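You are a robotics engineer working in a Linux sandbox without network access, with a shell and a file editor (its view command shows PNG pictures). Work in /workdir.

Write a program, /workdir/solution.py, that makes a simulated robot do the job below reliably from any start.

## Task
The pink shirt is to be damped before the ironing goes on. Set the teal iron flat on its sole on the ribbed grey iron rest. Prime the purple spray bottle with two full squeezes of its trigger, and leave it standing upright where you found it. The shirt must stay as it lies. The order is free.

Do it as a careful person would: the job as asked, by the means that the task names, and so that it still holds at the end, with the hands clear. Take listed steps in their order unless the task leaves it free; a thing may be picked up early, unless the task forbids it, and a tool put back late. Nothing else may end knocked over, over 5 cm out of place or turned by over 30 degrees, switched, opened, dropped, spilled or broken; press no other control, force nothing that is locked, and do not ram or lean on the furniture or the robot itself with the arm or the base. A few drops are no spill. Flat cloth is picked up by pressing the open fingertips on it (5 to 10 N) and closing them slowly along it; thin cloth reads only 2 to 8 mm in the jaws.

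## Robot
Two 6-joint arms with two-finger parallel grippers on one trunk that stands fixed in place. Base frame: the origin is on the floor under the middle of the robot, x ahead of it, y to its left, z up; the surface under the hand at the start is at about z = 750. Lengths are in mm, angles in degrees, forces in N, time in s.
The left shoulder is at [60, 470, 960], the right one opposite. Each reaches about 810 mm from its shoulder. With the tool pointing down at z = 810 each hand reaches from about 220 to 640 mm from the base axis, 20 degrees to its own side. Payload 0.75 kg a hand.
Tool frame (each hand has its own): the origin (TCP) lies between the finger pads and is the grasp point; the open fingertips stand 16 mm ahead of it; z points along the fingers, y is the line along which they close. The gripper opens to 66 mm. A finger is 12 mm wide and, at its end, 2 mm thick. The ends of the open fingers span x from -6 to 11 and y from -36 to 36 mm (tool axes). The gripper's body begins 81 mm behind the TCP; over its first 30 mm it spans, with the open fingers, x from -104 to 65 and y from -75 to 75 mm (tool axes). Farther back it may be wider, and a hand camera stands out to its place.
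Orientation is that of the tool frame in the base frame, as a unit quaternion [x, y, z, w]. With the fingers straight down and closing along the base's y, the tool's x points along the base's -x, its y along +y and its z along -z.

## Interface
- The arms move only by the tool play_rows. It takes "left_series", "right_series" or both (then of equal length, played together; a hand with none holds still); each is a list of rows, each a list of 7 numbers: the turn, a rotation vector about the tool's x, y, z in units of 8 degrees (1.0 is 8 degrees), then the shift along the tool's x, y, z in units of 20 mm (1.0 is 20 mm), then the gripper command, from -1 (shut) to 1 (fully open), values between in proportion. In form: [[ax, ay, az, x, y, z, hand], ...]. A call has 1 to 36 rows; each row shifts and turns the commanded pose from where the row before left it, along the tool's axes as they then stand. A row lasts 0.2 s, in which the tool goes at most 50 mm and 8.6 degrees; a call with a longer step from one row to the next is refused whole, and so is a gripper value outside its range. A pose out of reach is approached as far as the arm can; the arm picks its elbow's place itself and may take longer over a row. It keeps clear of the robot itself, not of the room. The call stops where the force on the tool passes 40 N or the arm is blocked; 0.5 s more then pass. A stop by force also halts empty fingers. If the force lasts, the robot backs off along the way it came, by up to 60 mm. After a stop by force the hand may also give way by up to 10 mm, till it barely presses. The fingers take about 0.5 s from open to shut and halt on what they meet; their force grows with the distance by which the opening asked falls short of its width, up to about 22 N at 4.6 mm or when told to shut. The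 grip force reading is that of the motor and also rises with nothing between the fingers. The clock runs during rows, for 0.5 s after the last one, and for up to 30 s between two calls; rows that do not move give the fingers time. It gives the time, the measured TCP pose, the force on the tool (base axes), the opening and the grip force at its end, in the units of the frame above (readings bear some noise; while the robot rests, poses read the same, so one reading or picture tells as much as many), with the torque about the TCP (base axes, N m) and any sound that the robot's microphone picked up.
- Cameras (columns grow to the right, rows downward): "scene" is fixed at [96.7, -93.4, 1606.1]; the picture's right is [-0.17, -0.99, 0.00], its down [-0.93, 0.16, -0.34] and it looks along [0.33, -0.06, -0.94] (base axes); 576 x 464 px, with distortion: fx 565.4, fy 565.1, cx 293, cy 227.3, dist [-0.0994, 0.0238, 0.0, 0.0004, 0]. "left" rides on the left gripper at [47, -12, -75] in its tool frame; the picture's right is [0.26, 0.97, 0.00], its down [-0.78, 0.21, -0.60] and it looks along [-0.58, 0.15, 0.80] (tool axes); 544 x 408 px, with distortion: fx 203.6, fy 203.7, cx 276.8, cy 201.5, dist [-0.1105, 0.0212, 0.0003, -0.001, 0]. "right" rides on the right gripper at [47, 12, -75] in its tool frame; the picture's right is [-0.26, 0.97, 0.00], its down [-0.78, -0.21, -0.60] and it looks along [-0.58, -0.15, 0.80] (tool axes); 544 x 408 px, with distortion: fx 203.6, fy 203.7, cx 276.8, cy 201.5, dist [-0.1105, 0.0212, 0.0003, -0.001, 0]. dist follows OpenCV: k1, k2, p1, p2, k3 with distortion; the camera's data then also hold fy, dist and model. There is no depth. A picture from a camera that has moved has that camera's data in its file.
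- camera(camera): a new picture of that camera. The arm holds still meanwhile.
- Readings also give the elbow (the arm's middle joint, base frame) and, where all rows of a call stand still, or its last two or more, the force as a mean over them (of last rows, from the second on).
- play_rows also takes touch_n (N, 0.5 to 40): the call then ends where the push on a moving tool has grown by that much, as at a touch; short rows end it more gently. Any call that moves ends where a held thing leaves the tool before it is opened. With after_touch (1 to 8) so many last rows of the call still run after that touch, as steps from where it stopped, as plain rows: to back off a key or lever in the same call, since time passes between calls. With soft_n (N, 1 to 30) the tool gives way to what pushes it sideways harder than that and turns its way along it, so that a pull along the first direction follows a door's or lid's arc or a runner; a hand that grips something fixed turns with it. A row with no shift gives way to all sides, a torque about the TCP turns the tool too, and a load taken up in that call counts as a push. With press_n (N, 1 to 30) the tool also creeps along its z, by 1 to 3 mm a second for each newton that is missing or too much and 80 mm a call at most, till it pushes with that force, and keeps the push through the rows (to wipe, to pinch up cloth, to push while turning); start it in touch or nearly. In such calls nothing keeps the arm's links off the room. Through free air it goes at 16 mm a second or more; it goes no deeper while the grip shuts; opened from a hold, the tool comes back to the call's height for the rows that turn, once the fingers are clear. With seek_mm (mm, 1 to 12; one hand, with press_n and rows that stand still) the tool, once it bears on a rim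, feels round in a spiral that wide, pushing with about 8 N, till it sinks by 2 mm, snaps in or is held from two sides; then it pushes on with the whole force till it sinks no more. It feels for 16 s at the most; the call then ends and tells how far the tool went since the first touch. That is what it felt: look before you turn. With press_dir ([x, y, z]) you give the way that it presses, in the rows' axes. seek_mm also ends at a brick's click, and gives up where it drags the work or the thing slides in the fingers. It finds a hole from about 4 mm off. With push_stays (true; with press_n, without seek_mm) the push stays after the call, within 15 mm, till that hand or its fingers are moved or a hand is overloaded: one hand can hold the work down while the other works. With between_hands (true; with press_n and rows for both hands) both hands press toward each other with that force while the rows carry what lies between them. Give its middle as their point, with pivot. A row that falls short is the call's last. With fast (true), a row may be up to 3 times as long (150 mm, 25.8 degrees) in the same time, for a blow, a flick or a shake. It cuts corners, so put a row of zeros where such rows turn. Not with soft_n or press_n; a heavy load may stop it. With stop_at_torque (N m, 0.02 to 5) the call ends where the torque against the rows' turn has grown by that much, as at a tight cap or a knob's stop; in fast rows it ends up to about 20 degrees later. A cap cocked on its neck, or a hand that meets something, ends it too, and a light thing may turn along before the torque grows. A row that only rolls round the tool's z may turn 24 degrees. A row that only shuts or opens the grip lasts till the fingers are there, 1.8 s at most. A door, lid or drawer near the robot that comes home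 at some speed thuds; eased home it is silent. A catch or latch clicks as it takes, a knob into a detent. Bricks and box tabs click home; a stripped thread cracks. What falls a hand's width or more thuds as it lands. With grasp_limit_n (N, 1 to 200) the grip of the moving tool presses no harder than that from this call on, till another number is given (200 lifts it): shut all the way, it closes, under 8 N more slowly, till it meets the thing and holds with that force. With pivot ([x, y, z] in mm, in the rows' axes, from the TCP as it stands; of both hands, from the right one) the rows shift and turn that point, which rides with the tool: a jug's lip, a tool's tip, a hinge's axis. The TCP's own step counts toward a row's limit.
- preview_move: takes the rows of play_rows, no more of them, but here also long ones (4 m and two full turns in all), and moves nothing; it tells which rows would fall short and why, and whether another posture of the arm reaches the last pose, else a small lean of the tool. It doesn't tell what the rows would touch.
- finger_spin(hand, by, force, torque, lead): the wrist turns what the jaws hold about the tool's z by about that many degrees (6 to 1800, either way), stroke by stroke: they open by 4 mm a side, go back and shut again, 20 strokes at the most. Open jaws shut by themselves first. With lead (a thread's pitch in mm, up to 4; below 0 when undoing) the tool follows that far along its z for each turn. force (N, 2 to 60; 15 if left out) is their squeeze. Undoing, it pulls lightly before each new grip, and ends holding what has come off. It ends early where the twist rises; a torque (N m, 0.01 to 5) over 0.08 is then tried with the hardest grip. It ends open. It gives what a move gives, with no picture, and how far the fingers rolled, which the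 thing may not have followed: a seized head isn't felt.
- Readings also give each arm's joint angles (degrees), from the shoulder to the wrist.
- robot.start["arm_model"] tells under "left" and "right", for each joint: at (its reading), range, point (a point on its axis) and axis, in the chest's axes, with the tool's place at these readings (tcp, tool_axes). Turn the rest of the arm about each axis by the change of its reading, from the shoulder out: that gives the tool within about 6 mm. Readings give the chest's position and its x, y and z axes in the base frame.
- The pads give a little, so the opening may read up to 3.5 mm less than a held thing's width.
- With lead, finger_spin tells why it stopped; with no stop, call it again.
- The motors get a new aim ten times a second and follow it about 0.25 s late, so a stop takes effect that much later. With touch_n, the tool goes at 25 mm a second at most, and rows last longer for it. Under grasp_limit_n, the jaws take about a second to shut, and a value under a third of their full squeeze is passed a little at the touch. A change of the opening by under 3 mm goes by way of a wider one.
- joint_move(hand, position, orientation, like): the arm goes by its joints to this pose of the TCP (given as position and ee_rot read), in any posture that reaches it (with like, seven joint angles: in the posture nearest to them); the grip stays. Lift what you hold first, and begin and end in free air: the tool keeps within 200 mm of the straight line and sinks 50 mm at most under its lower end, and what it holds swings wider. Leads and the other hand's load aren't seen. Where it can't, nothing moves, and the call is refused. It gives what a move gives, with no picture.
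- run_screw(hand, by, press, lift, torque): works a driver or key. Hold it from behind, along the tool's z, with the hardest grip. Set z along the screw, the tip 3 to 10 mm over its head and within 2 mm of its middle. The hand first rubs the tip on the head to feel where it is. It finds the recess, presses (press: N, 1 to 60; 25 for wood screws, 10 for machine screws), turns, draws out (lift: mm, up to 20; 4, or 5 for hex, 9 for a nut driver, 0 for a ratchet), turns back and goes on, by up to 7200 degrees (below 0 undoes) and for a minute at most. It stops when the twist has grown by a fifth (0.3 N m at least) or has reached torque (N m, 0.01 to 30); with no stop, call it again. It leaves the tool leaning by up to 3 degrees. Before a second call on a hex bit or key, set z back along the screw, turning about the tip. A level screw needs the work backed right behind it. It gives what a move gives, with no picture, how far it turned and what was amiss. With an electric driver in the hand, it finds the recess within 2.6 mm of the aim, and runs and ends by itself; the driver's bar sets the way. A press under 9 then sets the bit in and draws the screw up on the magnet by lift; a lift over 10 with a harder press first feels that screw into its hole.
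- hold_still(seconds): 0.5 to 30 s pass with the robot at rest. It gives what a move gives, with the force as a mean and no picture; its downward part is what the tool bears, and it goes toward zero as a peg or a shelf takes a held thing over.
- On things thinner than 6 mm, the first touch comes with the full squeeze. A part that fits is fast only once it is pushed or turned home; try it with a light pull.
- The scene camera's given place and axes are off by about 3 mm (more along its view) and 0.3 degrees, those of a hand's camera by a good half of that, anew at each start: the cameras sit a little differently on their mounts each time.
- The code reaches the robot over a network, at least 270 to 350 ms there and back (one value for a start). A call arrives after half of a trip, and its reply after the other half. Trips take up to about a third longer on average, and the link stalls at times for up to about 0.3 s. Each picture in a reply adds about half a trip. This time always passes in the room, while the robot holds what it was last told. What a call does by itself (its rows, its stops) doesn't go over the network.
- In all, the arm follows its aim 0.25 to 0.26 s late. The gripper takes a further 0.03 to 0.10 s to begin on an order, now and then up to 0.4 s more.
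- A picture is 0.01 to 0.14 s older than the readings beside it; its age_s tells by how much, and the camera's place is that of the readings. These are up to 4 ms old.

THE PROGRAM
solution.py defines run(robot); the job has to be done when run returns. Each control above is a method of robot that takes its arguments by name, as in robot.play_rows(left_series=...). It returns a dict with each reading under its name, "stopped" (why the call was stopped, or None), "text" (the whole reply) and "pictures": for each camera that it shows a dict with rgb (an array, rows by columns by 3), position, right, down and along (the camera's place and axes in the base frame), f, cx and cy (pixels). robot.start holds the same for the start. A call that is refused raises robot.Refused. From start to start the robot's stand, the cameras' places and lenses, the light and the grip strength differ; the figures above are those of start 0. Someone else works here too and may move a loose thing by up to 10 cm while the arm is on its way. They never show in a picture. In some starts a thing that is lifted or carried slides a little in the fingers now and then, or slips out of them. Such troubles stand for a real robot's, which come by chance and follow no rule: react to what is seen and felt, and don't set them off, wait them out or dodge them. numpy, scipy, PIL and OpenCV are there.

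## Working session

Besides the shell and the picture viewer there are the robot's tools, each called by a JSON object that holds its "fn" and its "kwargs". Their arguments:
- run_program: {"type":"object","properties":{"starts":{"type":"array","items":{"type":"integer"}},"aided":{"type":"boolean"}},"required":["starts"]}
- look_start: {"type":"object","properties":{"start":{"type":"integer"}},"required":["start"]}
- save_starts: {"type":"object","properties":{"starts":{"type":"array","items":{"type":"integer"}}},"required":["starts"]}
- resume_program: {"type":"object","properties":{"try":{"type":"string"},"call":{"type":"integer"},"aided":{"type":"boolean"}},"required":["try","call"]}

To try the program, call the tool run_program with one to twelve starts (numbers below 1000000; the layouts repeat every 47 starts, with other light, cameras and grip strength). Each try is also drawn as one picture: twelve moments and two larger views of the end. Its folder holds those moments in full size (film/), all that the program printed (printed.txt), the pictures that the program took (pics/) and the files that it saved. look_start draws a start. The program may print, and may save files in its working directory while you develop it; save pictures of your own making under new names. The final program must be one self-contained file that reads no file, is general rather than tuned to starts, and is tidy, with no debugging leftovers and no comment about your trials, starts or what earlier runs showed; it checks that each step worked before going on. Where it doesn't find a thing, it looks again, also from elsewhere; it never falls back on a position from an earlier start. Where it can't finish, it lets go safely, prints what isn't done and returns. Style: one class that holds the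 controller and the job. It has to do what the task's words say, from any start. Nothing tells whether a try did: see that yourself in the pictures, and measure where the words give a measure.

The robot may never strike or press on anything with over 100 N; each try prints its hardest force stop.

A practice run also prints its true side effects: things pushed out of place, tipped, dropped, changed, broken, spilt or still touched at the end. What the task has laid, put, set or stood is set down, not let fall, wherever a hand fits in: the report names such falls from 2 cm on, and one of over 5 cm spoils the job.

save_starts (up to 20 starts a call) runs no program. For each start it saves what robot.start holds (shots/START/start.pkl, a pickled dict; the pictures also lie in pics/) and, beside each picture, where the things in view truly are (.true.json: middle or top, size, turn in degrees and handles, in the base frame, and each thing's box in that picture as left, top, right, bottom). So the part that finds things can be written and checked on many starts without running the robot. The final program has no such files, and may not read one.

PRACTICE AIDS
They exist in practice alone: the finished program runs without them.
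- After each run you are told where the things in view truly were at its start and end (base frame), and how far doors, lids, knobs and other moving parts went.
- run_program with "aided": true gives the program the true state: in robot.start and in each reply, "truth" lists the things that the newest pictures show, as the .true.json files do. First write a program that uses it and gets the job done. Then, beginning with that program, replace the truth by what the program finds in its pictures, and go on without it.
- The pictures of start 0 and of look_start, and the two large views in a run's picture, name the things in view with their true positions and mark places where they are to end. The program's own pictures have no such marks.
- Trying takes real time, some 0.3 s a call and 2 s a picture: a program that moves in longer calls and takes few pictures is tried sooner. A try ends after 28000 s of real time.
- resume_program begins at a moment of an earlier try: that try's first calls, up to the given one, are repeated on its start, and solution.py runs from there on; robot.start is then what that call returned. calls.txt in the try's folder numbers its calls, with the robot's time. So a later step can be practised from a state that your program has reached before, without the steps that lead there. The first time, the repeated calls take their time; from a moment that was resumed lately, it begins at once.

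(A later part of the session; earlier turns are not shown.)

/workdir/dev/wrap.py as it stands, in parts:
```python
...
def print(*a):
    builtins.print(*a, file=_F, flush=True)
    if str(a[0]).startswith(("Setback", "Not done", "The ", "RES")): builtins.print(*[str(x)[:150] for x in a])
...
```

```bash
cd /workdir; cat src/shapes.py src/geom.py src/arm.py; cat dev/wrap.py; cat dev/pr.sh dev/c.sh dev/b.sh dev/ev.py; ls runs | tail -15
```

```text
# A loft is the left half of a part, as curves of (x, y, z) points, with the colour between each
# curve and the next. The iron's x runs to its nose, the bottle's to its nozzle; z is up from the foot.
IRON_BODY = [
    [(-78, 0, 0), (-35, 0, 0), (10, 0, 0), (55, 0, 0), (90, 0, 0), (120, 0, 0)],
    [(-78, 47, 0), (-35, 51, 0), (10, 49, 0), (55, 37, 0), (90, 20, 0), (120, 0, 0)],
    [(-78, 49, 6), (-35, 53, 7), (10, 49, 5), (55, 37, 4), (92, 20, 5), (122, 0, 6)],
    [(-78, 51, 12), (-35, 53, 15), (11, 51, 16), (55, 40, 17), (91, 24, 17), (123, 0, 18)],
    [(-78, 50, 16), (-35, 53, 19), (10, 48, 27), (53, 35, 29), (85, 20, 31), (113, 0, 32)],
    [(-78, 47, 20), (-35, 48, 27), (9, 39, 32), (48, 26, 35), (72, 14, 37), (92, 0, 36)],
    [(-78, 44, 45), (-35, 40, 46), (10, 30, 46), (45, 26, 48), (69, 21, 49), (85, 0, 48)],
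    [(-78, 0, 54), (-35, 0, 54), (10, 0, 54), (45, 0, 54), (68, 0, 54), (84, 0, 54)],
]
IRON_HANDLE = [
    [(-118, 0, 90), (-80, 0, 88), (-30, 0, 91), (15, 0, 88), (45, 0, 81), (62, 0, 76), (72, 0, 75)],
    [(-118, 12, 90), (-80, 12, 91), (-30, 12, 94), (15, 13, 91), (45, 14, 83), (62, 10, 77), (72, 0, 76)],
    [(-118, 20, 93), (-80, 17, 101), (-30, 15, 104), (15, 17, 102), (46, 18, 94), (64, 12, 82), (71, 0, 79)],
    [(-118, 18, 98), (-80, 15, 110), (-30, 14, 111), (15, 16, 108), (46, 16, 101), (64, 13, 87), (70, 0, 82)],
    [(-118, 10, 104), (-80, 9, 113), (-30, 10, 114), (15, 12, 112), (45, 10, 106), (63, 9, 93), (70, 0, 84)],
    [(-118, 0, 105), (-80, 0, 114), (-30, 0, 117), (15, 0, 115), (46, 0, 108), (63, 0, 95), (70, 0, 86)],
]
IRON_POST = [
    [(32, 0, 52), (30, 0, 82)], [(38, 24, 48), (34, 15, 82)],
    [(66, 14, 48), (60, 12, 77)], [(87, 0, 48), (73, 0, 75)],
]
IRON_REAR = [
    [(-116, 0, 15), (-78, 0, 15)], [(-116, 46, 15), (-78, 48, 18)], [(-116, 39, 48), (-78, 44, 46)],
    [(-114, 19, 93), (-78, 15, 92)], [(-114, 0, 92), (-78, 0, 92)],
]
IRON_HEEL = [
    [(-122, 0, 11), (-116, 0, 11)], [(-124, 50, 13), (-115, 49, 12)], [(-123, 41, 49), (-113, 40, 48)],
    [(-124, 19, 98), (-116, 20, 99)], [(-124, 0, 97), (-116, 0, 97)],
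]
IRON_CORD_GUARD = [
    [(-122, 0, 94), (-168, 0, 88)], [(-122, 6, 100), (-168, 4, 92)], [(-122, 0, 106), (-168, 0, 96)],
]
HEAT_DIAL = [(-21 + 20 * np.cos(angle), 20 * np.sin(angle), 64) for angle in np.arange(0, 6, 0.5)]
# A lathe is a stack of rounded rings, each (z, half length, half width, squareness).
BOTTLE_BODY = [(0, 39, 25, 2.6), (8, 40, 26, 3), (62, 40.5, 26, 3), (80, 40, 25, 2.9), (103, 29.5, 19.5, 2.7),
               (123, 19, 16.5, 2.4), (139, 13.2, 13.2, 2), (161, 13, 13, 2)]
BOTTLE_COLLAR = [(161, 16.3, 16.3, 2), (180, 16, 16, 2)]
BOTTLE_STEM = [(180, 9.7, 9.7, 2), (192, 9.2, 9.2, 2)]
# A slab is a row of cuts through a flat part, each two (x, z) points and the half width.
BOTTLE_HEAD = [((-38.5, 183), (-39.5, 185.5), 11.3), ((-32.5, 180.5), (-32, 208), 11.3),
               ((-25.5, 185), (-29, 215), 11.3), ((-15.5, 191), (-20.5, 220), 11.3),
               ((13.5, 193), (12.5, 221.5), 11.3), ((45, 202.5), (44.5, 222.5), 11.3)]
BOTTLE_NOZZLE = [((44, 204.5), (44, 219), 7.7), ((59, 204.5), (59, 219), 7.7)]
BOTTLE_TRIGGER = [((39, 151), (43.6, 151.5), 6.4), ((40.3, 170.5), (48.6, 170.7), 6.4), ((33, 199), (41, 200), 6.4)]
REST_SLAB = [((-125, 0), (-125, 11), 65), ((125, 0), (125, 11), 65)]
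# One finger of the shut gripper in tool axes, as cuts of four corners from the tip backward.
FINGER = [
    [(-1.4, 0, 15.6), (8.6, 0, 15.6), (8.4, 2.3, 15.6), (-1.4, 2, 15.6)],
    [(-21.6, 5.4, -42), (19.1, 5.1, -42), (20.5, 25, -42), (-10, 22, -42)],
    [(-26, 6.5, -56), (29, 6.5, -56), (29, 32, -56), (-12, 32, -56)],
    [(-20, 7, -66), (24, 7, -66), (24, 36, -66), (-12, 36, -66)],
    [(-14, 7, -80), (22, 7, -80), (22, 36, -80), (-12, 36, -80)],
]


def unit(v):
    return np.asarray(v, float) / np.linalg.norm(v)


def ramp(x, low, high):
    return np.clip((x - low) / (high - low), 0, 1)


def shift(x=0.0, y=0.0, z=0.0):
    pose = np.eye(4)
    pose[:3, 3] = x, y, z
    return pose


def turn(x=0.0, y=0.0, z=0.0):
    pose = np.eye(4)
    pose[:3, :3] = cv2.Rodrigues(np.radians(np.array([x, y, z], float)))[0]
    return pose


def frame(place, axes):
    pose = shift(*place)
    pose[:3, :3] = Rotation.from_matrix(axes).as_matrix()
    return pose


def inverse(pose):
    return np.linalg.inv(pose)


def carry(pose, points):
    return np.asarray(points, float) @ pose[:3, :3].T + pose[:3, 3]


def heading(pose):
    return np.degrees(np.arctan2(pose[1, 0], pose[0, 0]))


def tilt(pose):
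    return np.degrees(np.arccos(np.clip(pose[2, 2], -1, 1)))


def difference(pose, start):
    """The shift and the turn, in base axes, that take start to pose."""
    rotation = Rotation.from_matrix(pose[:3, :3] @ start[:3, :3].T)
    return np.r_[pose[:3, 3] - start[:3, 3], rotation.as_rotvec(degrees=True)]


def moved(pose, step):
    """The pose after a step of the kind that difference() gives."""
    result = turn(*step[3:]) @ pose
    result[:3, 3] = pose[:3, 3] + step[:3]
    return result


def skin(grid, colours):
    """Outward-facing quads over a grid of closed rings, with both ends capped."""
    caps = [[ring.mean(0) + (ring - ring.mean(0)) * k for k in (0, 0.4, 0.75)] for ring in grid[[0, -1]]]
    grid = np.concatenate([caps[0], grid, caps[1][::-1]])
    quads = np.stack([grid[:-1, :-1], grid[1:, :-1], grid[1:, 1:], grid[:-1, 1:]], 2)
    colours = np.broadcast_to(colours, quads.shape[:2]).ravel()
    quads = quads.reshape(-1, 4, 3)
    volume = np.sum(np.cross(quads[:, 2] - quads[:, 0], quads[:, 3] - quads[:, 1]) * quads.mean(1))
    return (quads if volume > 0 else quads[:, ::-1]), colours


def divide(rows, parts, smooth=False):
    """Put further rows between each row and the next."""
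    at = np.arange(len(rows))
    curve = CubicSpline(at, rows) if smooth else make_interp_spline(at, rows, k=1)
    return curve(np.linspace(0, at[-1], at[-1] * parts + 1))


def loft(curves, colours, along, around, smooth=False):
    half = divide(divide(np.array(curves, float), around).swapaxes(0, 1), along, smooth)
    colours = np.repeat(np.broadcast_to(colours, len(curves) - 1), around)
    return skin(np.concatenate([half, half[:, -2::-1] * [1, -1, 1]], 1), np.r_[colours, colours[::-1]])


def lathe(rings, colour, along):
    z, length, width, power = divide(np.array(rings, float), along).T[:, :, None]
    angle = np.linspace(0, 2 * np.pi, 29)
    radius = (np.abs(np.cos(angle)) ** power + np.abs(np.sin(angle)) ** power) ** (-1 / power)
    return skin(np.stack([length * radius * np.cos(angle), width * radius * np.sin(angle), z + 0 * angle], 2), colour)


def slab(cuts, colour, along, around):
    curves = [[(cut[end][0], cut[2] * out, cut[end][1]) for cut in cuts]
              for end, out in ((0, 0), (0, 1), (1, 1), (1, 0))]
    return loft(curves, colour, along, around)


def join(*parts):
    return tuple(np.concatenate(column) for column in zip(*parts))


def iron_shape():
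    return join(loft(IRON_BODY, [OTHER, OTHER, TEAL, TEAL, TEAL, OTHER, OTHER], 5, 2, True),
                loft(IRON_HANDLE, [OTHER, OTHER, TEAL, TEAL, TEAL], 5, 1, True),
                loft(IRON_POST, OTHER, 3, 2), loft(IRON_REAR, OTHER, 4, 4),
                loft(IRON_HEEL, TEAL, 1, 4), loft(IRON_CORD_GUARD, VAGUE, 4, 1))


def bottle_shape():
    return join(lathe(BOTTLE_BODY, PURPLE, 3), lathe(BOTTLE_COLLAR, ORANGE, 3), lathe(BOTTLE_STEM, ORANGE, 3),
                slab(BOTTLE_HEAD, [OTHER, WHITE, WHITE], 4, 3), slab(BOTTLE_NOZZLE, ORANGE, 2, 2),
                slab(BOTTLE_TRIGGER, ORANGE, 4, 1))


def rest_shape():
    return slab(REST_SLAB, GREY, 16, 4)


def finger_shape(opening):
    rings = np.array(FINGER, float)[:, [0, 1, 2, 3, 0]] + [0, opening / 2, 0]
    grid = divide(divide(rings.swapaxes(0, 1), 3).swapaxes(0, 1), 6)
    colours = np.where(np.arange(len(grid) + 5) < 8, BLACK, VAGUE)[:, None]
    return join(skin(grid, colours), skin(grid * [1, -1, 1], colours))


def likeness(rgb, colour):
    """How far pixels have this colour, from 1 down to -1 for what may plainly border on it."""
    red, green, blue = np.moveaxis(np.asarray(rgb, np.float32), -1, 0)
    top = np.maximum(np.maximum(red, green), blue) + 10
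    low = np.minimum(np.minimum(red, green), blue)
    if colour == GREY:
        grey = ramp((blue - red) / top, -0.15, -0.05) * ramp(low / top, 0.4, 0.55) * ramp(top, 35, 55)
        return grey * ramp(top, 235, 215) - ramp((red - blue) / top, 0.12, 0.3)
    if colour == TEAL:
        share = ramp((np.minimum(green, blue) - red) / top, 0.18, 0.38)
    elif colour == PURPLE:
        share = (ramp((blue - green) / top, 0.05, 0.2) * ramp((red - green) / top, 0.02, 0.1)
                 * ramp(low / top, 0.7, 0.58))
    elif colour == BLACK:
        share = ramp(top - low, 50, 32) * ramp(top, 170, 120)
    elif colour == WHITE:
        share = ramp(low / top, 0.62, 0.78) * ramp(top, 80, 130)
    else:
        share = ramp((red - blue) / top, 0.3, 0.5) * ramp(green / top, 0.35, 0.5)
    return 2 * share - 1


def camera_pose(picture):
    return frame(picture["position"], np.column_stack([picture["right"], picture["down"], picture["along"]]))


def project(picture, points):
    seen = carry(inverse(camera_pose(picture)), points)
    x, y = np.moveaxis(np.clip(seen[..., :2] / np.maximum(seen[..., 2:], 1), -4, 4), -1, 0)
    k1, k2, p1, p2, k3 = picture["dist"]
    r = x * x + y * y
    radial = 1 + r * (k1 + r * (k2 + r * k3))
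    return np.stack([picture["cx"] + picture["f"] * (x * radial + 2 * p1 * x * y + p2 * (r + 2 * x * x)),
                     picture["cy"] + picture["fy"] * (y * radial + 2 * p2 * x * y + p1 * (r + 2 * y * y))], -1)


def sight_lines(picture, pixels):
    lens = np.array([[picture["f"], 0, picture["cx"]], [0, picture["fy"], picture["cy"]], [0, 0, 1]])
    flat = cv2.undistortPointsIter(np.asarray(pixels, float).reshape(-1, 1, 2), lens, np.array(picture["dist"]),
                                   None, None, (cv2.TERM_CRITERIA_COUNT, 30, 0)).reshape(-1, 2)
    lines = np.c_[flat, np.ones(len(flat))] @ camera_pose(picture)[:3, :3].T
    return lines / np.linalg.norm(lines, axis=1, keepdims=True)


def sample(picture, pixels):
    pixels = pixels.astype(np.float32)
    return cv2.remap(picture["rgb"].astype(np.float32), pixels[..., 0], pixels[..., 1], cv2.INTER_LINEAR,
                     borderMode=cv2.BORDER_REPLICATE)


def render(picture, shape, pose, zoom=1):
    """For each pixel the number of the quad seen there (-1 for none); also each quad's distance."""
    quads = carry(pose, shape[0])
    offset = quads.mean(1) - picture["position"]
    distance = np.linalg.norm(offset, axis=1)
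    facing = np.sum(np.cross(quads[:, 2] - quads[:, 0], quads[:, 3] - quads[:, 1]) * offset, 1) < 0
    shown = np.flatnonzero(facing & (offset @ picture["along"] > 0.35 * distance + 5))
    shown = shown[np.argsort(-distance[shown])]
    corners = np.rint(((project(picture, quads[shown]) + 0.5) * zoom - 0.5) * 16).astype(np.int32)
    canvas = np.full(np.multiply(picture["rgb"].shape[:2], zoom), -1, np.int16)
    for number, polygon in zip(shown.tolist(), corners):
        cv2.fillConvexPoly(canvas, polygon, number, cv2.LINE_8, 4)
    return canvas, distance


def outline(picture, shape, pose, zoom=3):
    """Points on the borders of the shape's colours: pixel, outward normal, place, colour; the share not hidden."""
    canvas, distance = render(picture, shape, pose, zoom)
    paint = np.r_[shape[1], 0].astype(np.uint8)[canvas]
    distance = np.r_[distance, np.inf]
    limit = np.array(canvas.shape[::-1]) - 1
    rows = [np.zeros((0, 6))]
    for colour in set(shape[1].tolist()) - {OTHER, VAGUE}:
        mask = cv2.morphologyEx((paint == colour).astype(np.uint8), cv2.MORPH_OPEN, np.ones((3, 3)))
        for chain in cv2.findContours(mask, cv2.RETR_LIST, cv2.CHAIN_APPROX_NONE)[0]:
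            chain = chain[:, 0]
            tangent = (np.roll(chain, -2 * zoom, 0) - np.roll(chain, 2 * zoom, 0))[::3 * zoom]
            chain, span = chain[::3 * zoom], np.linalg.norm(tangent, axis=1, keepdims=True)
            normal = tangent[:, ::-1] * [-1, 1] / np.maximum(span, 1)
            x, y = np.clip(np.rint(chain + 2 * zoom * normal), 0, limit).astype(int).T
            quad = canvas[chain[:, 1], chain[:, 0]]
            good = ((span[:, 0] > 3.4 * zoom) & ~np.isin(paint[y, x], (colour, VAGUE))
                    & np.all((chain > 4 * zoom) & (chain < limit - 4 * zoom), 1))
            quad = np.where(distance[canvas[y, x]] < distance[quad] - 8, canvas[y, x], quad)
            rows.append(np.c_[(chain + 0.5) / zoom - 0.5, normal, np.full(len(quad), colour), quad][good])
    rows = np.concatenate(rows)
    shown = picture["hidden"][rows[:, 1].astype(int), rows[:, 0].astype(int)] == 0
    rows = rows[shown]
    pixel, quad = rows[:, :2], rows[:, 5].astype(int)
    place = picture["position"] + sight_lines(picture, pixel) * distance[quad, None] if len(rows) else rows[:, :3]
    return pixel, rows[:, 2:4], place, rows[:, 4].astype(int), len(rows) / max(len(shown), 1)


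def find_edges(picture, pixel, normal, colour, reach):
    """How far along each normal that colour really ends, and whether such an edge was seen."""
    steps = np.arange(-reach - 3, reach + 3.1, 0.5)
    strip = sample(picture, pixel[:, None] + steps[:, None] * normal[:, None])
    like = np.zeros(strip.shape[:2])
    for each in set(colour.tolist()):
        like[colour == each] = likeness(strip[colour == each], each)
    slope = np.linalg.norm(strip[:, 2:] - strip[:, :-2], axis=2)
    inside = np.maximum(like[:, :-12], like[:, 3:-9])
    outside = np.minimum(like[:, 12:], like[:, 9:-3])
    contrast = ramp(np.linalg.norm(strip[:, 9:-3] - strip[:, 3:-9], axis=2), 25, 70)
    contrast *= np.isin(colour, (WHITE, ORANGE))[:, None]
    fitting = ramp(inside, -0.2, 0.6) * np.maximum(ramp(-outside, -0.2, 0.6), 0.7 * contrast)
    score = fitting * np.sqrt(slope[:, 5:-5]) * np.exp(-(steps[6:-6] / reach) ** 2)
    best, row = score.argmax(1), np.arange(len(pixel))
    near = best[:, None] + 5 + np.arange(-3, 4)
    weight = slope[row[:, None], near] ** 2 + 1e-6
    offset = np.sum(weight * steps[near + 1], 1) / weight.sum(1)
    return offset, (fitting[row, best] > 0.4) & (slope[row, best + 5] > 5)


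def edge_slopes(picture, normal, place, centre):
    """Pixels by which each edge point goes outward for each part of a step of the pose."""
    along = np.stack([np.sum((project(picture, place + axis) - project(picture, place - axis)) * normal, 1)
                      for axis in np.eye(3) / 2], 1)
    return np.c_[along, np.radians(np.cross(place - centre, along))]


def fit(picture, shape, guess, spread, reaches=(10, 7, 4, 3, 2.5), start=None):
    """The pose near guess (give or take spread) that matches the picture, and the share of edges met."""
    pose = guess if start is None else start
    prior = 1 / np.broadcast_to(spread, 6) ** 2.0
    share = 0.0
    for reach in reaches:
        pixel, normal, place, colour, _ = outline(picture, shape, pose, 3 if reach < 5 else 2)
        if len(pixel) < 15:
            return pose, 0.0
        offset, seen = find_edges(picture, pixel, normal, colour, reach)
        slopes = edge_slopes(picture, normal, place, pose[:3, 3])
        drift, step = difference(pose, guess), np.zeros(6)
        for scale in np.geomspace(reach, max(0.6, reach / 5), 6):
            weight = seen / (1 + ((offset - slopes @ step) / scale) ** 2) ** 2 / (2 * scale) ** 2
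            step = np.linalg.solve(slopes.T * weight @ slopes + np.diag(prior), slopes.T * weight @ offset - prior * drift)
        pose = moved(pose, step)
        share = np.mean((seen & (np.abs(offset - slopes @ step) < 1.2))[colour != ORANGE])
    return pose, share


def colour_map(picture, colour):
    """The likeness of each pixel to a colour; nothing is known of what the robot hides."""
    maps = picture["maps"]
    if colour not in maps:
        like = likeness(cv2.GaussianBlur(picture["rgb"], (0, 0), 0.8), colour)
        maps[colour] = cv2.GaussianBlur(like, (0, 0), 1.2) * (1 - picture["hidden"])
    return maps[colour]


def slide(picture, shape, pose, reach, level=False):
    """The pose shifted by up to reach pixels (level, or across the view) to suit the colours, and how well."""
    pixel, normal, place, colour, _ = outline(picture, shape, pose, 2)
    if len(pixel) < 15:
        return pose, 0.0
    steps = np.arange(-reach, reach + 1, 2)
    score = np.zeros((len(steps), len(steps)))
    for each in set(colour.tolist()):
        like = np.pad(colour_map(picture, each), reach + 8)
        for depth, sign in ((-4, 1), (-1.5, 1), (2, -1), (5, -1)):
            for x, y in np.rint(pixel + depth * normal + 8)[colour == each].astype(int):
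                score += sign * like[y:y + 2 * reach + 1:2, x:x + 2 * reach + 1:2]
    row, column = np.unravel_index(score.argmax(), score.shape)
    middle = place.mean(0)
    line = sight_lines(picture, project(picture, middle) + steps[[column, row]])[0]
    offset = middle - picture["position"]
    depth = offset[2] / min(line[2], -0.1) if level else np.linalg.norm(offset)
    return shift(*(line * depth - offset)) @ pose, score.max() / (4 * len(pixel))


def track(picture, shape, guess, spread, reach):
    """Like fit, for a guess that may be reach pixels off; the spread counts from the shape's middle."""
    middle = shape[0].mean((0, 1))
    shape, guess = (shape[0] - middle, shape[1]), guess @ shift(*middle)
    pose, share = fit(picture, shape, guess, spread, start=slide(picture, shape, guess, reach)[0])
    pose, share = fit(picture, shape, pose, spread, reaches=(6, 4, 3, 2.5))
    return pose @ shift(*-middle), share


def search(picture, shape, colour, spread, guesses):
    """Look all over a picture for a shape that stands on the table: its pose and the share of edges met."""
    like = np.maximum(colour_map(picture, colour), 0)
    if colour == GREY:
        brightness = np.log(cv2.GaussianBlur(picture["rgb"].mean(2), (0, 0), 0.8) + 20)
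        like = like * np.minimum(np.hypot(*np.gradient(brightness)), 0.04)
    like = cv2.GaussianBlur(like, (0, 0), 18)
    height = TABLE + shape[0][shape[1] == colour][..., 2].mean()
    trials = []
    while like.max() > 0 and len(trials) < 72:
        pixel = np.unravel_index(like.argmax(), like.shape)[::-1]
        like[like < 0.2 * like.max()] = 0
        cv2.circle(like, tuple(map(int, pixel)), 50, 0, -1)
        line = sight_lines(picture, pixel)[0]
        x, y, _ = picture["position"] + line * (height - picture["position"][2]) / min(line[2], -0.1)
        if 150 < x < 850 and abs(y) < 600:
            trials += [slide(picture, shape, shift(x, y, TABLE) @ turn(z=yaw), 36, True) for yaw in range(0, 360, 15)]
    trials.sort(key=lambda trial: -trial[1] * in_view(picture, shape, trial[0]))
    starts = guesses + [pose for pose, _ in trials[:4]]
    fits = [fit(picture, shape, fit(picture, shape, pose, spread)[0], spread) for pose in starts]
    return max([(pose, share * in_view(picture, shape, pose)) for pose, share in fits],
               key=lambda result: result[1], default=(None, 0.0))


def in_view(picture, shape, pose):
    """The share of the shape's outline that is neither outside the picture nor hidden."""
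    pixels = project(picture, surface(shape, pose))
    inside = np.mean(np.all((pixels > 0) & (pixels < picture["rgb"].shape[1::-1]), 1))
    return inside * outline(picture, shape, pose, 2)[-1]


def hiding(picture, mask, rim):
    """The picture with this mask, widened to a rim of so many pixels, added to what is hidden in it."""
    mask = cv2.dilate(mask.astype(np.uint8), np.ones((rim, rim)))
    return dict(picture, hidden=mask | picture.get("hidden", 0), maps={})


def between(start, end, millimetres, degrees):
    """Poses along the straight way from start to end, no farther apart than this."""
    step = difference(end, start)
    count = int(max(np.linalg.norm(step[:3]) / millimetres, np.linalg.norm(step[3:]) / degrees)) + 1
    return [moved(start, step * (i + 1) / count) for i in range(count)]


def through(poses, millimetres, degrees):
    return [pose for start, end in zip(poses, poses[1:]) for pose in between(start, end, millimetres, degrees)]


def arm_pose(model, joints):
    """The tool's pose at these joint angles, with a point on each joint's axis and that axis."""
    pose, points, axes = np.eye(4), [], []
    for point, axis, angle in zip(np.array(model["point"]), np.array(model["axis"]), joints - model["at"]):
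        points.append(carry(pose, point))
        axes.append(pose[:3, :3] @ axis)
        pose = pose @ shift(*point) @ turn(*axis * angle) @ shift(*-point)
    return pose @ frame(model["tcp"], np.transpose(model["tool_axes"])), np.array(points), np.array(axes)


def solve_joints(model, target, joints):
    """Joint angles near these that bring the tool to the target, and by how much it is missed."""
    for _ in range(20):
        pose, points, axes = arm_pose(model, joints)
        error = difference(target, pose) * [1, 1, 1, 3, 3, 3]
        if np.linalg.norm(error) < 0.05:
            break
        slopes = np.c_[np.radians(np.cross(axes, pose[:3, 3] - points)), 3 * axes]
        step = slopes @ np.linalg.solve(slopes.T @ slopes + 0.02 * np.eye(6), error)
        joints = joints + step * min(1, 20 / np.abs(step).max())
    return joints, np.linalg.norm(error)


def hand_clearance(tool, points, opening=FULL_OPENING):
    """The least distance from these points to the gripper."""
    points = carry(inverse(tool), points)
    points[:, 1] = np.abs(points[:, 1])
    spread = np.array([0, opening / 2, 0])
    boxes = [(low + spread, high + spread) for low, high in FINGER_BOXES] + BODY_BOXES
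    return min(np.linalg.norm(points - np.clip(points, low, high), axis=1).min() for low, high in boxes)


def surface(shape, pose):
    return carry(pose, shape[0][::5].mean(1))


# ---- development wrapper ----
import pickle, time, sys
np.set_printoptions(precision=1, suppress=True, linewidth=200)
LOG = []; EV = []; HID = {}
import builtins
_F = open("log.txt", "w")
def print(*a):
    builtins.print(*a, file=_F, flush=True)
    if str(a[0]).startswith(("Setback", "Not done", "The ", "RES")): builtins.print(*[str(x)[:150] for x in a])
def _where():
    f = sys._getframe(2); names = []
    while f and len(names) < 4:
        if f.f_code.co_name not in ("play", "go", "nudge", "look", "wrapped", "work", "run", "_run", "grip", "<module>", "_run_code", "_run_module_as_main"): names.append(f.f_code.co_name)
        if f.f_code.co_name == "work": break
        f = f.f_back
    return "<".join(names)
def _truth(r):
    T = {t["name"]: t for t in r.get("truth", [])}; out = ""
    for n, k in (("iron", "I"), ("linen spray", "B"), ("silicone iron rest", "R")):
        if n in T: t = T[n]; out += f" {k}{[int(x) for x in t['centre']]} y{t['yaw']:.0f} t{t['tilt']}" + (f" z{t['foot_top_z'][0]:.0f}" if k == "I" else "")
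    if "linen spray trigger" in T: out += f" trig {T['linen spray trigger']['now']}"
    return out
class Proxy:
    def __init__(s, r): s.r = r; s.start = r.start; s.Refused = r.Refused; s.state = r.start
    def play_rows(s, **k):
        r = s.state = s.r.play_rows(**k); h = "left" if "left_series" in k else "right"
        extra = [l for l in r["text"].split("\n") if not l.startswith(("left_", "right_", "chest", "time", "left joints", "right joints", "stops so far"))]
        print(f"  . {r['time']:.1f} {_where()} {h[0]} n{len(k[h + '_series'])}", np.array(r[h + "_position"]), "F", np.array(r[h + "_contact_force"]).round().astype(int), "w", r[h + "_width"], r[h + "_grasp_force"], np.delete(r[h + "_joint angles"], 2), _truth(r), extra or "")
        return r
    def camera(s, camera):
        r = s.r.camera(camera=camera); LOG.append((_where(), camera, r, {k: v for k, v in s.state.items() if k != "pictures"}))
        print("PIC", len(LOG) - 1, camera, _where(), _truth(r)); return r
    def preview_move(s, **k):
        r = s.r.preview_move(**k); print("PREVIEW", r["text"][:300].replace("\n", " | ")); return r
    def __getattr__(s, n): return getattr(s.r, n)
def _p(T): return f"{T[:3, 3]} yaw {heading(T):.1f} tilt {tilt(T):.1f}"
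def _hook(name, show, owner=None):
    f = getattr(owner, name) if owner else globals()[name]
    def wrapped(*a, **k):
        out = f(*a, **k); show(out, *a, **k); return out
    setattr(owner, name, wrapped) if owner else globals().__setitem__(name, wrapped)
def _tr(out, p, shape, guess, *a, **k):
    EV.append((len(LOG) - 1, len(shape[0]), guess, out)); HID[len(LOG) - 1] = p["hidden"]; print("   track", _p(out[0]), f"share {out[1]:.2f} change", difference(out[0], guess))
    if LOG[-1][1] != "scene" and len(shape[0]) == len(J.shapes["bottle"][0]):
        off = getattr(J, "jaws", {}).get(LOG[-1][1], np.zeros(3)); rel = inverse(out[0]) @ J.pose(LOG[-1][1]) @ shift(*off)
        print("      jaws in bottle", difference(rel, turn(z=-90) @ turn(y=90)), "off", off)
def _se(out, p, shape, colour, *a, **k):
    EV.append((len(LOG) - 1, len(shape[0]), None, out)); print("   search", colour, _p(out[0]) if out[0] is not None else None, f"share {out[1]:.2f}")
_hook("track", _tr); _hook("search", _se)
_hook("settle", lambda out, s, hand, target, *a, **k: print("   settled", out, difference(target, s.pose(hand)), "sag", np.delete(s.sag[hand], 2)), Job)
_hook("plan_iron", lambda out, s: print("PLAN", out[0], Rotation.from_matrix((out[1] @ inverse(s.DOWN))[:3, :3]).as_euler("XYZ", degrees=True), len(out[2]), _p(out[2][-1])), Job)
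_hook("plan_bottle", lambda out, s: print("PLAN", out), Job)
def run(robot):
    global J
    try:
        J = Job(Proxy(robot)); J.work()
        if J.places: print("RES iron", (inverse(J.places["rest"]) @ J.places["iron"])[:2, 3], "bottle", difference(J.places["bottle"], J.bottle_home)[[0, 1, 5]] if J.bottle_home is not None else None, "squeezes", J.squeezes, "clicks", J.clicks)
    finally:
        pickle.dump(LOG, open("log.pkl", "wb")); pickle.dump(EV, open("ev.pkl", "wb")); pickle.dump(HID, open("hid.pkl", "wb"))
_hook("go", lambda out, s, hand, *a, **k: print("      sag", np.delete(s.sag[hand], 2), "err", difference(a[-1], s.pose(hand))) if s.opening[hand] == 0 else None, Job)
#!/bin/bash
# compact log view
sed -e 's/<move_iron//; s/<prime_bottle/<pb/; s/ R\[[^]]*\] y-\?[0-9]* t0//; s/  */ /g; s/\[ /[/g; s/ \]/]/g; s/trig -0.0//; s/the force on the tool passed.*/FORCE/' $( [ -f $1/log.txt ] && echo $1/log.txt || echo $1/printed.txt ) | sed -n "${2:-1,\$}p" | cut -c1-${3:-230}
#!/bin/bash
# carry part of a log
dev/pr.sh $1 1,2000 400 | sed "/PLAN ('/,\$d" | sed 's/B\[[^]]*\] y-\?[0-9]* t[0-9]*//; s/settle<//; s/<let_go//; s/\[.stopped in row.*/STOP/' | grep -E "carry_iron r|set_down r|let_go r|Setback|PLAN|handle in|take_iron r n3|search 3|move_iron r" | cut -c1-${2:-150}
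#!/bin/bash
# bottle part of a log
dev/pr.sh $1 1,900 400 | sed -n "/PLAN ('/,\$p" | sed 's/I\[[^]]*\] y-\?[0-9]* t[0-9]* z[0-9]*//; s/\[[-0-9. ]*\]  *B/B/; s/settle<//' | grep -vE "settled|^PIC|sag|search|track" | cut -c1-${2:-150}
"""ev.py RUN pics [cols] [scale]: pictures with the fits drawn in"""
import sys,pickle; sys.path.insert(0,'dev')
import G,numpy as np,cv2,viz
from sheet import sheet
run=sys.argv[1]; L=pickle.load(open(run+'/log.pkl','rb')); EV=pickle.load(open(run+'/ev.pkl','rb')); H=pickle.load(open(run+'/hid.pkl','rb'))
S={len(s[0]):s for s in (G.iron_shape(),G.bottle_shape(),G.rest_shape())}
ims=[]
for i in eval('['+sys.argv[2]+']'):
    tag,c,r,st=L[i]; p=dict(r['pictures'][c])
    p['hidden']=H[i] if i in H else np.zeros(p['rgb'].shape[:2],np.uint8)
    im=viz.whole(G,p,[(S[n],out[0]) for k,n,g,out in EV if k==i],f'{i} {c} {tag}')
    if i in H: cv2.drawContours(im,cv2.findContours(H[i].astype(np.uint8),cv2.RETR_LIST,cv2.CHAIN_APPROX_NONE)[0],-1,(0,255,255),1)
    ims.append(cv2.copyMakeBorder(im,0,464-im.shape[0],0,576-im.shape[1],0))
cv2.imwrite('view/log.png',sheet(ims,int(sys.argv[3]) if len(sys.argv)>3 else 3,float(sys.argv[4]) if len(sys.argv)>4 else 1))
020_start16
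021_start16
022_start19
023_start1
023_start19
023_start22
023_start23
023_start24
023_start25
023_start26
023_start27
023_start28
023_start29
023_start30
023_start31
```

```bash
cd /workdir; dev/c.sh runs/023_start30 170 | head -150
```

```text
 search 3 [544.8 -6.3 753.1] yaw 178.3 tilt 6.6 share 0.89
PLAN right [-40. 40. 0.] 9 [450.5 -131.7 761.] yaw 89.8 tilt 0.0
 . 40.7 take_iron r n3 [595.5 -14.7 855.6] F [7 4 0] w 29.8 26.0 [40.4 51.9 60.2 -0.2 18.2 -117.4] I[560, -7, 817] y178 t6 z745   
 handle in tool [0.1 -1. -8.5] -17
 . 46.7 carry_iron r n23 [537.2 -93.6 858.9] F [-1 -3 -3] w 31.4 25.4 [50.7 43.6 76.9 -63.8 46.8 -23.5] I[523, -68, 820] y136 t2 z758   
 handle in tool [-0.2 -0.5 0.5] -13
 . 49.4 carry_iron r n6 [546.4 -86.5 882.6] F [-1 -1 -9] w 31.4 26.2 [50.4 43.5 71.6 -59. 49.4 -29.5] I[533, -61, 844] y135 t2 z781   
 . 51.4 carry_iron r n6 [527.5 -108.4 881.8] F [-3 -3 -12] w 31.4 26.3 [52.2 43.5 72.4 -59.3 59.5 -22.1] I[518, -82, 844] y124 t0 z785   
 . 53.5 carry_iron r n6 [507.9 -129.1 884.6] F [5 7 -10] w 31.4 25.9 [53.5 43.5 72.5 -57.7 69. -14.9] I[504, -101, 848] y113 t1 z788   
 . 55.5 carry_iron r n6 [489.1 -147.1 889.8] F [-4 -5 -7] w 31.4 26.1 [54.3 44. 70.8 -55.1 78.6 -9.3] I[490, -119, 854] y102 t3 z792   
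 . 57.0 carry_iron r n4 [488.1 -148.7 882.1] F [-2 -3 -9] w 31.3 25.7 [54.3 44.9 70.8 -54.9 78.8 -9.7] I[487, -122, 845] y102 t2 z784   
 . 59.1 carry_iron r n6 [473.3 -165. 884.6] F [4 6 -8] w 31.3 26.0 [54.2 46.6 67.5 -51.7 87.8 -4.2] I[477, -138, 848] y91 t0 z788   
 handle in tool [0.2 -0.5 2.1] -13
 . 61.6 set_down r n6 [472.5 -165.4 877.9] F [-9 -14 -7] w 31.3 26.3 [54.2 47. 68.1 -51.7 87.2 -3.6] I[477, -139, 841] y91 t0 z781   
 . 63.6 set_down r n6 [474.2 -162.9 872.4] F [-8 -13 -7] w 31.3 25.7 [54.2 48.1 67. -51.7 87.2 -3.2] I[478, -136, 836] y91 t1 z775   
 . 65.7 set_down r n6 [473. -164.3 866.9] F [-11 -15 -7] w 31.3 26.4 [54.2 48.2 67.9 -51.7 86.4 -2.6] I[477, -137, 830] y92 t1 z769   
 . 67.7 set_down r n6 [473. -164.2 858.6] F [-2 -6 -7] w 31.3 26.0 [54.2 49. 68.1 -51.7 85.7 -2.] I[477, -137, 822] y92 t1 z760   
 . 69.7 set_down r n6 [472.5 -163. 857.2] F [4 6 -4] w 31.3 25.6 [54.5 49.2 68.4 -52.3 85.6 -1.2] I[477, -136, 820] y92 t0 z761   
 . 71.7 set_down r n6 [474.1 -162.7 857.3] F [-8 -4 1] w 31.2 25.6 [54.4 49.4 67.9 -52.3 85.6 -1.2] I[478, -136, 820] y92 t1 z761   
 . 73.3 let_go r n4 [474.3 -162.6 857.5] F [-8 -10 -1] w 31.2 25.8 [54.4 49.4 67.9 -52.3 85.6 -1.1] I[478, -136, 820] y91 t0 z761   
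 . 75.9 let_go r n4 [476.4 -161.5 860.3] F [-7 -10 0] w 43.9 0.1 [54.4 49.4 67.5 -52.9 85.6 -0.8] I[478, -136, 820] y92 t0 z761   
 . 77.7 move_iron r n5 [472.9 -156.3 865.7] F [7 9 -3] w 43.9 0.0 [55.1 49.3 66.7 -53. 86.7 -0.4] I[478, -136, 820] y93 t0 z761   
 search 3 [468.4 -135.1 756.2] yaw 92.6 tilt 0.6 share 0.88
PLAN right [-20. -20. 180.] 2 [450.7 -135.3 761.] yaw 90.1 tilt 0.0
 . 106.6 take_iron r n3 [484.8 -150. 859.] F [2 2 0] w 29.0 26.0 [33.5 27.1 96.5 18.7 30.1 105.9] I[477, -135, 820] y93 t0 z761   
 handle in tool [0.4 -0.5 -10.] -14
 . 109.4 carry_iron r n7 [467.5 -155.6 859.6] F [7 1 -1] w 29.0 26.3 [35.1 24. 101.9 15.1 26.4 111.6] I[461, -140, 821] y92 t1 z761   
 handle in tool [0. -0.4 -9.8] -14
 . 111.9 carry_iron r n6 [463.9 -146.3 882.6] F [8 5 -11] w 28.9 26.0 [36.1 22.1 99.8 13.7 30.4 114.8] I[456, -122, 845] y96 t15 z756   
 . 113.5 carry_iron r n4 [464.1 -150.7 878.3] F [4 3 -14] w 28.9 26.2 [35.6 22.1 100.9 14.3 29.2 113.7] I[456, -126, 841] y96 t15 z752   
 handle in tool [-0.4 -0.8 -8.4] -15
 . 116.1 set_down r n6 [464.6 -151.1 876.3] F [4 2 -9] w 28.9 25.8 [35.6 22.1 101.6 14.6 27.8 113.5] I[457, -126, 839] y96 t15 z749   
 . 118.1 set_down r n6 [465.5 -149.4 875.3] F [-5 -3 -7] w 28.9 26.3 [35.7 22.5 101. 14.9 28.1 113.] I[458, -125, 838] y96 t15 z749   
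 . 120.1 set_down r n6 [465.5 -148.7 873.7] F [-6 -5 -7] w 28.9 25.6 [35.8 22.7 101.3 14.7 27.5 113.4] I[457, -125, 836] y96 t14 z749   
 . 122.1 set_down r n6 [466.2 -148.8 872.9] F [-6 -3 -4] w 28.9 26.2 [35.6 22.9 101.1 15.6 27.7 112.6] I[458, -125, 835] y96 t14 z749   
 . 123.7 let_go r n4 [466.1 -148.7 872.8] F [-2 2 -4] w 29.2 26.1 [35.6 22.9 101. 15.7 27.7 112.5] I[458, -125, 835] y96 t14 z749   
 . 125.3 let_go r n4 [465.2 -148.3 872.8] F [0 0 0] w 43.3 0.1 [35.6 22.9 101. 15.7 28. 112.4] I[456, -109, 820] y97 t0 z761   
 . 127.1 move_iron r n5 [461.8 -153.2 879.5] F [2 2 -3] w 43.3 0.1 [35.4 21.4 101.8 15.5 29.1 112.6] I[456, -109, 820] y97 t0 z761   
 search 3 [446.6 -108.9 756.3] yaw 97.3 tilt 0.6 share 0.90
PLAN right [-20. -20. 180.] 3 [450. -135.6 761.] yaw 90.2 tilt 0.0
 . 154.1 take_iron r n3 [464.2 -124.8 860.5] F [1 0 0] w 29.3 25.8 [36.8 27. 96.3 19.6 30.8 104.2] I[456, -109, 820] y97 t0 z761   
 handle in tool [-0.4 -0.8 -8.5] -16
 . 156.6 carry_iron r n6 [464.6 -133.6 865.] F [10 9 1] w 29.5 26.0 [36.5 25.1 99. 18. 28.1 107.8] I[457, -115, 825] y96 t4 z758   
 handle in tool [-0.4 -0.7 -7.8] -15
 . 159.0 carry_iron r n5 [463.8 -144.5 878.] F [9 5 -11] w 29.6 25.6 [35.7 23.2 98.6 15.9 32.1 109.7] I[455, -120, 839] y98 t12 z756   
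 . 160.6 carry_iron r n4 [465.1 -139.5 882.1] F [-1 -2 -11] w 29.6 26.0 [36. 23.2 98.2 16.2 31.5 109.8] I[457, -114, 843] y98 t13 z757   
 . 162.4 carry_iron r n5 [465.4 -151. 879.] F [9 6 -12] w 29.6 25.6 [35.4 22.2 100.5 14.7 29.7 113.3] I[458, -125, 841] y95 t13 z754   
 handle in tool [-0.2 -0.5 -5.8] -15
 . 164.9 set_down r n6 [466. -151.4 877.7] F [4 2 -8] w 29.6 26.4 [35.4 22.2 101. 14.8 28.6 113.1] I[459, -125, 839] y95 t14 z752   
 . 167.0 set_down r n6 [464.9 -150.7 874.1] F [-8 -6 -10] w 29.6 26.3 [35.4 22.6 101. 15.6 28.6 112.4] I[457, -124, 836] y95 t14 z749   
 . 169.0 set_down r n6 [465.5 -147.8 872.2] F [-7 -3 -5] w 29.6 26.6 [35.6 23. 101.1 16.5 27.7 111.8] I[458, -122, 834] y95 t12 z749   
 . 171.0 set_down r n6 [465.2 -147.2 871.5] F [-3 2 0] w 29.6 25.9 [35.7 23. 101.2 16.1 27.4 111.8] I[458, -122, 833] y95 t12 z749   
 . 172.6 let_go r n4 [465. -146.8 871.2] F [4 3 -3] w 29.6 26.1 [35.8 23. 101.3 16. 27.1 111.9] I[457, -122, 833] y95 t12 z749   
 . 174.9 let_go r n4 [464.7 -146.2 871.4] F [4 4 -2] w 43.7 0.0 [35.8 23. 101.4 16.8 27. 111.3] I[458, -109, 820] y96 t0 z761   
 . 176.7 move_iron r n5 [460. -151.7 878.5] F [-4 -2 -2] w 43.7 0.2 [35.6 21.2 102.5 16.4 27.8 111.8] I[458, -109, 820] y96 t0 z761   
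 search 3 [448.3 -108.2 756.5] yaw 95.6 tilt 0.6 share 0.89
PLAN right [-20. -20. 180.] 3 [449.9 -136. 761.] yaw 90.2 tilt 0.0
 . 201.6 take_iron r n3 [465.4 -123.8 860.2] F [5 3 0] w 29.5 25.9 [37.3 27.1 96.1 17.4 30.3 107.8] I[457, -109, 820] y96 t0 z761   
 handle in tool [-0.2 -0.9 -8.8] -15
 . 204.7 carry_iron r n9 [464.9 -144. 869.8] F [4 6 -1] w 29.5 26.2 [36.3 23.4 101. 14.7 26.9 113.2] I[458, -121, 831] y94 t9 z752   
 handle in tool [0.1 -0.9 -6.9] -14
 . 207.1 carry_iron r n5 [464.2 -156.9 876.9] F [2 3 -11] w 29.5 26.5 [35.2 22. 100.9 13.1 30.3 114.] I[457, -131, 839] y96 t13 z753   
 . 208.7 carry_iron r n4 [465.1 -154.1 880.6] F [7 5 -11] w 29.5 26.1 [35.3 21.7 100.8 13.8 29.9 113.6] I[458, -128, 842] y96 t14 z755   
 handle in tool [-0.3 -1.1 -5.7] -15
 . 211.2 set_down r n6 [465.3 -154.7 877.8] F [1 -2 -8] w 29.5 25.4 [35.3 21.9 101.3 13.8 28.9 113.6] I[458, -128, 840] y96 t14 z752   
 . 213.2 set_down r n6 [465.5 -153.3 874.5] F [-3 -2 -9] w 29.5 26.4 [35.4 22.4 101.3 14.1 28.4 113.4] I[458, -127, 836] y96 t14 z749   
 . 215.2 set_down r n6 [465.1 -151.9 873.5] F [-6 -3 -6] w 29.5 26.3 [35.5 22.4 101.7 15.3 27.4 112.3] I[457, -126, 836] y96 t13 z749   
 . 217.2 set_down r n6 [466.2 -149.5 872.2] F [-2 2 0] w 29.4 26.0 [35.5 23.1 100.7 15.1 28.5 112.1] I[458, -125, 834] y96 t12 z751   
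 . 219.3 set_down r n6 [466.8 -148.6 870.8] F [0 4 0] w 29.3 25.6 [35.7 23. 101.3 15. 26.8 112.2] I[458, -124, 833] y96 t11 z751   
 . 220.9 let_go r n4 [466. -148.2 871.] F [0 0 -3] w 29.3 26.0 [35.9 23. 101.3 14.6 26.9 112.4] I[457, -124, 833] y96 t11 z751   
 . 223.1 let_go r n4 [464.1 -146.8 870.3] F [-6 -3 -3] w 44.3 0.0 [36. 23. 101.4 15.5 27.1 111.8] I[456, -111, 820] y97 t0 z761   
 . 224.9 move_iron r n5 [459.4 -149.7 877.3] F [1 2 -1] w 44.3 0.0 [35.9 21.5 102.3 15.5 27.8 111.9] I[456, -111, 820] y97 t0 z761   
 search 3 [446.4 -110.6 757.] yaw 96.9 tilt 0.6 share 0.91
PLAN right [-20. -20. 180.] 3 [449.7 -136.8 761.] yaw 90.2 tilt 0.0
 . 251.9 take_iron r n3 [463.4 -126. 859.9] F [-3 -1 0] w 29.4 25.5 [36.9 26.9 96.7 19.2 30.5 104.9] I[455, -111, 820] y97 t0 z761   
 handle in tool [0.5 -0.6 -9.1] -15
 . 254.4 carry_iron r n6 [464.2 -136. 865.2] F [2 4 -2] w 29.4 25.5 [36.3 25. 99.1 18.3 28.6 107.4] I[456, -117, 826] y96 t5 z757   
 handle in tool [-0.4 -0.6 -8.4] -15
 . 256.8 carry_iron r n5 [462.8 -142.3 876.] F [9 6 -11] w 29.5 25.5 [36. 23.6 98.5 15.6 31.9 109.9] I[454, -118, 838] y99 t12 z754   
 . 258.6 carry_iron r n5 [463.3 -153.4 879.2] F [10 9 -12] w 29.5 26.2 [35.4 21.7 101.3 14.5 29.4 113.6] I[456, -128, 842] y95 t13 z755   
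 handle in tool [0.4 -0.7 -6.4] -14
 . 261.1 set_down r n6 [463.3 -153.6 877.4] F [-1 0 -10] w 29.5 25.7 [35.3 21.7 101.9 15.4 28.3 112.5] I[456, -127, 840] y95 t14 z752   
 . 263.1 set_down r n6 [466.6 -153.8 874.2] F [4 2 -9] w 29.5 26.4 [35.3 22.4 101.5 14.3 27.9 113.8] I[460, -128, 837] y95 t13 z749   
 . 265.3 set_down r n6 [465.8 -152.6 873.7] F [2 2 -5] w 29.5 26.0 [35.3 22.4 101.7 15.4 27.6 112.4] I[459, -127, 836] y95 t13 z750   
 . 267.3 set_down r n6 [465.5 -152.1 873.3] F [-4 0 -3] w 29.5 25.9 [35.3 22.4 101.8 15.9 27.3 112.] I[458, -126, 836] y95 t13 z750   
 . 268.9 let_go r n4 [464.9 -152.1 873.2] F [0 2 -4] w 29.5 25.9 [35.3 22.4 101.8 16. 27.6 111.7] I[458, -127, 836] y95 t13 z750   
 . 271.3 let_go r n4 [467. -153.1 874.4] F [5 4 0] w 44.2 0.0 [35.1 22.3 101.8 16.3 27.2 111.3] I[461, -113, 820] y99 t0 z761   
 . 273.5 move_iron r n6 [464.2 -157.7 883.7] F [0 1 -1] w 44.2 0.0 [34.7 20.5 102.7 16.4 27.9 110.9] I[461, -113, 820] y99 t0 z761   
 search 3 [452.1 -112.5 756.5] yaw 98.6 tilt 0.6 share 0.90
PLAN right [-25. -15. 180.] 3 [449.6 -137.3 761.] yaw 90.2 tilt 0.0
 . 298.7 take_iron r n3 [470.7 -129.8 858.8] F [2 -1 0] w 29.3 26.0 [38.7 26.7 97.3 5.8 27.2 115.2] I[461, -113, 820] y99 t0 z761   
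 handle in tool [0.1 -0.9 -8.4] -15
 . 301.3 carry_iron r n6 [468. -140.7 859.1] F [6 4 -2] w 29.3 25.8 [38.7 25.1 100.1 1.4 25.4 122.1] I[460, -123, 821] y95 t1 z761   
 handle in tool [-0.2 -0.9 -8.2] -15
 . 303.9 carry_iron r n6 [468.2 -143.6 879.7] F [10 9 -9] w 29.4 25.7 [38.4 22.8 99.3 1.2 28.8 122.9] I[460, -118, 842] y99 t11 z761   
 . 305.7 carry_iron r n5 [465.1 -155.5 879.6] F [8 6 -10] w 29.3 25.6 [38.4 21.2 102.1 -3.4 27.2 130.4] I[459, -132, 843] y97 t13 z755   
 handle in tool [-0.1 -0.7 -5.9] -9
 . 308.2 set_down r n6 [464.5 -155.8 875.6] F [-2 -1 -11] w 29.3 25.3 [38.5 21.4 102.7 -3.7 26.3 130.6] I[458, -133, 839] y97 t13 z751   
 . 310.2 set_down r n6 [465.4 -155.6 874.3] F [-9 -6 -8] w 29.3 26.2 [38.4 21.6 102.9 -3.7 25.5 130.5] I[459, -132, 837] y97 t13 z750   
 . 312.2 set_down r n6 [468. -153.4 872.3] F [-3 -3 -7] w 29.3 26.1 [38.5 22.2 102.6 -4.3 24.6 131.8] I[461, -131, 835] y96 t12 z751   
 . 314.2 set_down r n6 [466.7 -152.6 872.] F [5 3 -1] w 29.3 25.7 [38.7 22.2 102.5 -4.8 25. 131.7] I[460, -130, 835] y96 t11 z751   
 . 316.2 set_down r n6 [466.2 -151.5 871.1] F [1 2 -1] w 29.3 26.4 [38.6 22.2 102.8 -3.2 24.3 129.7] I[459, -130, 834] y97 t11 z752   
 . 317.9 let_go r n4 [466.1 -150.8 870.7] F [7 6 1] w 29.3 26.2 [38.7 22.2 103. -3.2 23.9 129.4] I[459, -130, 833] y97 t10 z752   
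 . 319.6 let_go r n4 [465. -150.2 870.7] F [2 4 0] w 43.9 0.0 [38.8 22.2 103. -3. 24. 129.4] I[459, -118, 820] y97 t0 z761   
 . 321.6 move_iron r n6 [460.9 -153.4 878.5] F [5 4 -1] w 43.9 0.1 [38.8 20.7 103.7 -3.1 25. 129.6] I[459, -118, 820] y97 t0 z761   
 search 3 [449.7 -117.6 757.3] yaw 97.1 tilt 0.6 share 0.90
```

```bash
cd /workdir; ls dev; cat dev/model.py | cut -c1-200; ls -t dev/e*.py | head -3; cat $(ls -t dev/e[0-9]*.py | head -1); sed -n 50,90p runs/023_start30/calls.txt | cut -c1-120; python - <<'E'
import pickle
L=pickle.load(open('runs/023_start30/log.pkl','rb'))
print([t for t in L[5][2]['truth'] if t['name']=='iron'])
E
grep -h "^PLAN [lr]" runs/018_*/log.txt runs/023_*/log.txt | cut -c1-32 | sed 's/  */ /g' | sort | uniq -c
```

```text
G.py
b.sh
ba.pkl
ba.py
base.py
c.sh
cal.py
cal_f.py
cal_o.py
calviews.pkl
col.py
crop.py
e1.py
e11.py
e12.py
e13.py
e14.py
e15.py
e16.py
e2.py
e3.py
e4.py
e5.py
e6.py
ev.py
fitted.txt
id1.py
id2.py
id3.py
jb.py
lib.py
model.py
plot.py
pr.sh
r2.py
r3.py
rect.py
sheet.py
showlog.py
t1.py
t10.py
t11.py
t12.py
t13.py
t14.py
t2.py
t3.py
t4.py
t5.py
t6.py
t7.py
t8.py
t9.py
viz.py
wrap.py
zoom.py
MODEL = {'left': {'at': [61.3, 23.79, 0.0, 53.71, 0.05, 103.27, 61.16], 'range': [[-175.0, 175.0], [-104.0, 70.0], [0.0, 0.0], [2.0, 178.0], [-175.0, 175.0], [-105.0, 126.0], [-175.0, 175.0]], 'point'
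dev/e16.py
dev/e15.py
dev/e14.py

def run(robot):
    global J
    robot.start.setdefault("arm_model", MODEL)
    J = Job(Proxy(robot)); h = "right"; T = J.pose(h); J.opening[h] = 0
    def res(tag): print("RES", tag, J.width(h), J.state[h+"_grasp_force"], _truth(J.state).split("B")[0], difference(J.pose(h), T)[:3], np.round(J.state[h+"_contact_force"]), J.joints(h)[[1,3]])
    try:
        J.look(h)
        for z in range(3, 34, 3):
            J.sag[h][1] = min(J.sag[h][1], -1.0 * min(z / 6, 1))
            J.go(h, J.bearable(h, shift(z=z) @ T), pace=3); res(z)
            if z % 9 == 0: J.look(h)
            if J.width(h) < 20: break
    finally:
        pickle.dump(LOG, open("log.pkl", "wb")); pickle.dump(EV, open("ev.pkl", "wb")); pickle.dump(HID, open("hid.pkl", "wb"))
50 102.5 s camera
51 104.3 s play_rows
52 104.6 s camera
53 106.6 s play_rows
54 106.9 s camera
55 109.4 s play_rows
56 109.7 s camera
57 111.9 s play_rows
58 113.5 s play_rows
59 113.8 s camera
60 116.1 s play_rows
61 118.1 s play_rows
62 120.1 s play_rows
63 122.1 s play_rows
64 123.7 s play_rows
65 125.3 s play_rows
66 127.1 s play_rows
67 129.6 s play_rows
68 134.0 s play_rows
69 134.3 s camera
70 138.2 s preview_move
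71 142.2 s play_rows
72 142.6 s camera
73 145.2 s play_rows
74 146.8 s play_rows
75 147.1 s camera
76 149.6 s play_rows
77 149.8 s camera
78 151.7 s play_rows
79 152.0 s camera
80 154.1 s play_rows
81 154.4 s camera
82 156.6 s play_rows
83 156.9 s camera
84 159.0 s play_rows
85 160.6 s play_rows
86 162.4 s play_rows
87 162.7 s camera
88 164.9 s play_rows
89 167.0 s play_rows
90 169.0 s play_rows
[{'name': 'iron', 'centre': [560.0, -7.0, 817.0], 'size': [246.0, 108.0, 118.0], 'yaw': 178.0, 'tilt': 6, 'foot_top_z': [745.0, 888.0], 'handles': [[593.0, -7.0, 858.0]]}]
      1 PLAN right [ -0. -5. 180.] 3 [ 
      1 PLAN right [-10. -15. 180.] 2 [ 
      1 PLAN right [-10. -5. 180.] 5 [ 
      1 PLAN right [-20. -20. 180.] 2 [ 
      3 PLAN right [-20. -20. 180.] 3 [ 
      1 PLAN right [-25. -15. 180.] 3 [ 
      1 PLAN right [-30. 30. -0.] 9 [ 
      1 PLAN right [-35. 30. 0.] 9 [ 
      1 PLAN right [-35. 35. 0.] 9 [ 
      3 PLAN right [-35. 40. 0.] 9 [ 
      2 PLAN right [-40. 35. 0.] 9 [ 
      4 PLAN right [-40. 40. 0.] 9 [ grep: runs/018_*/log.txt: No such file or directory
```

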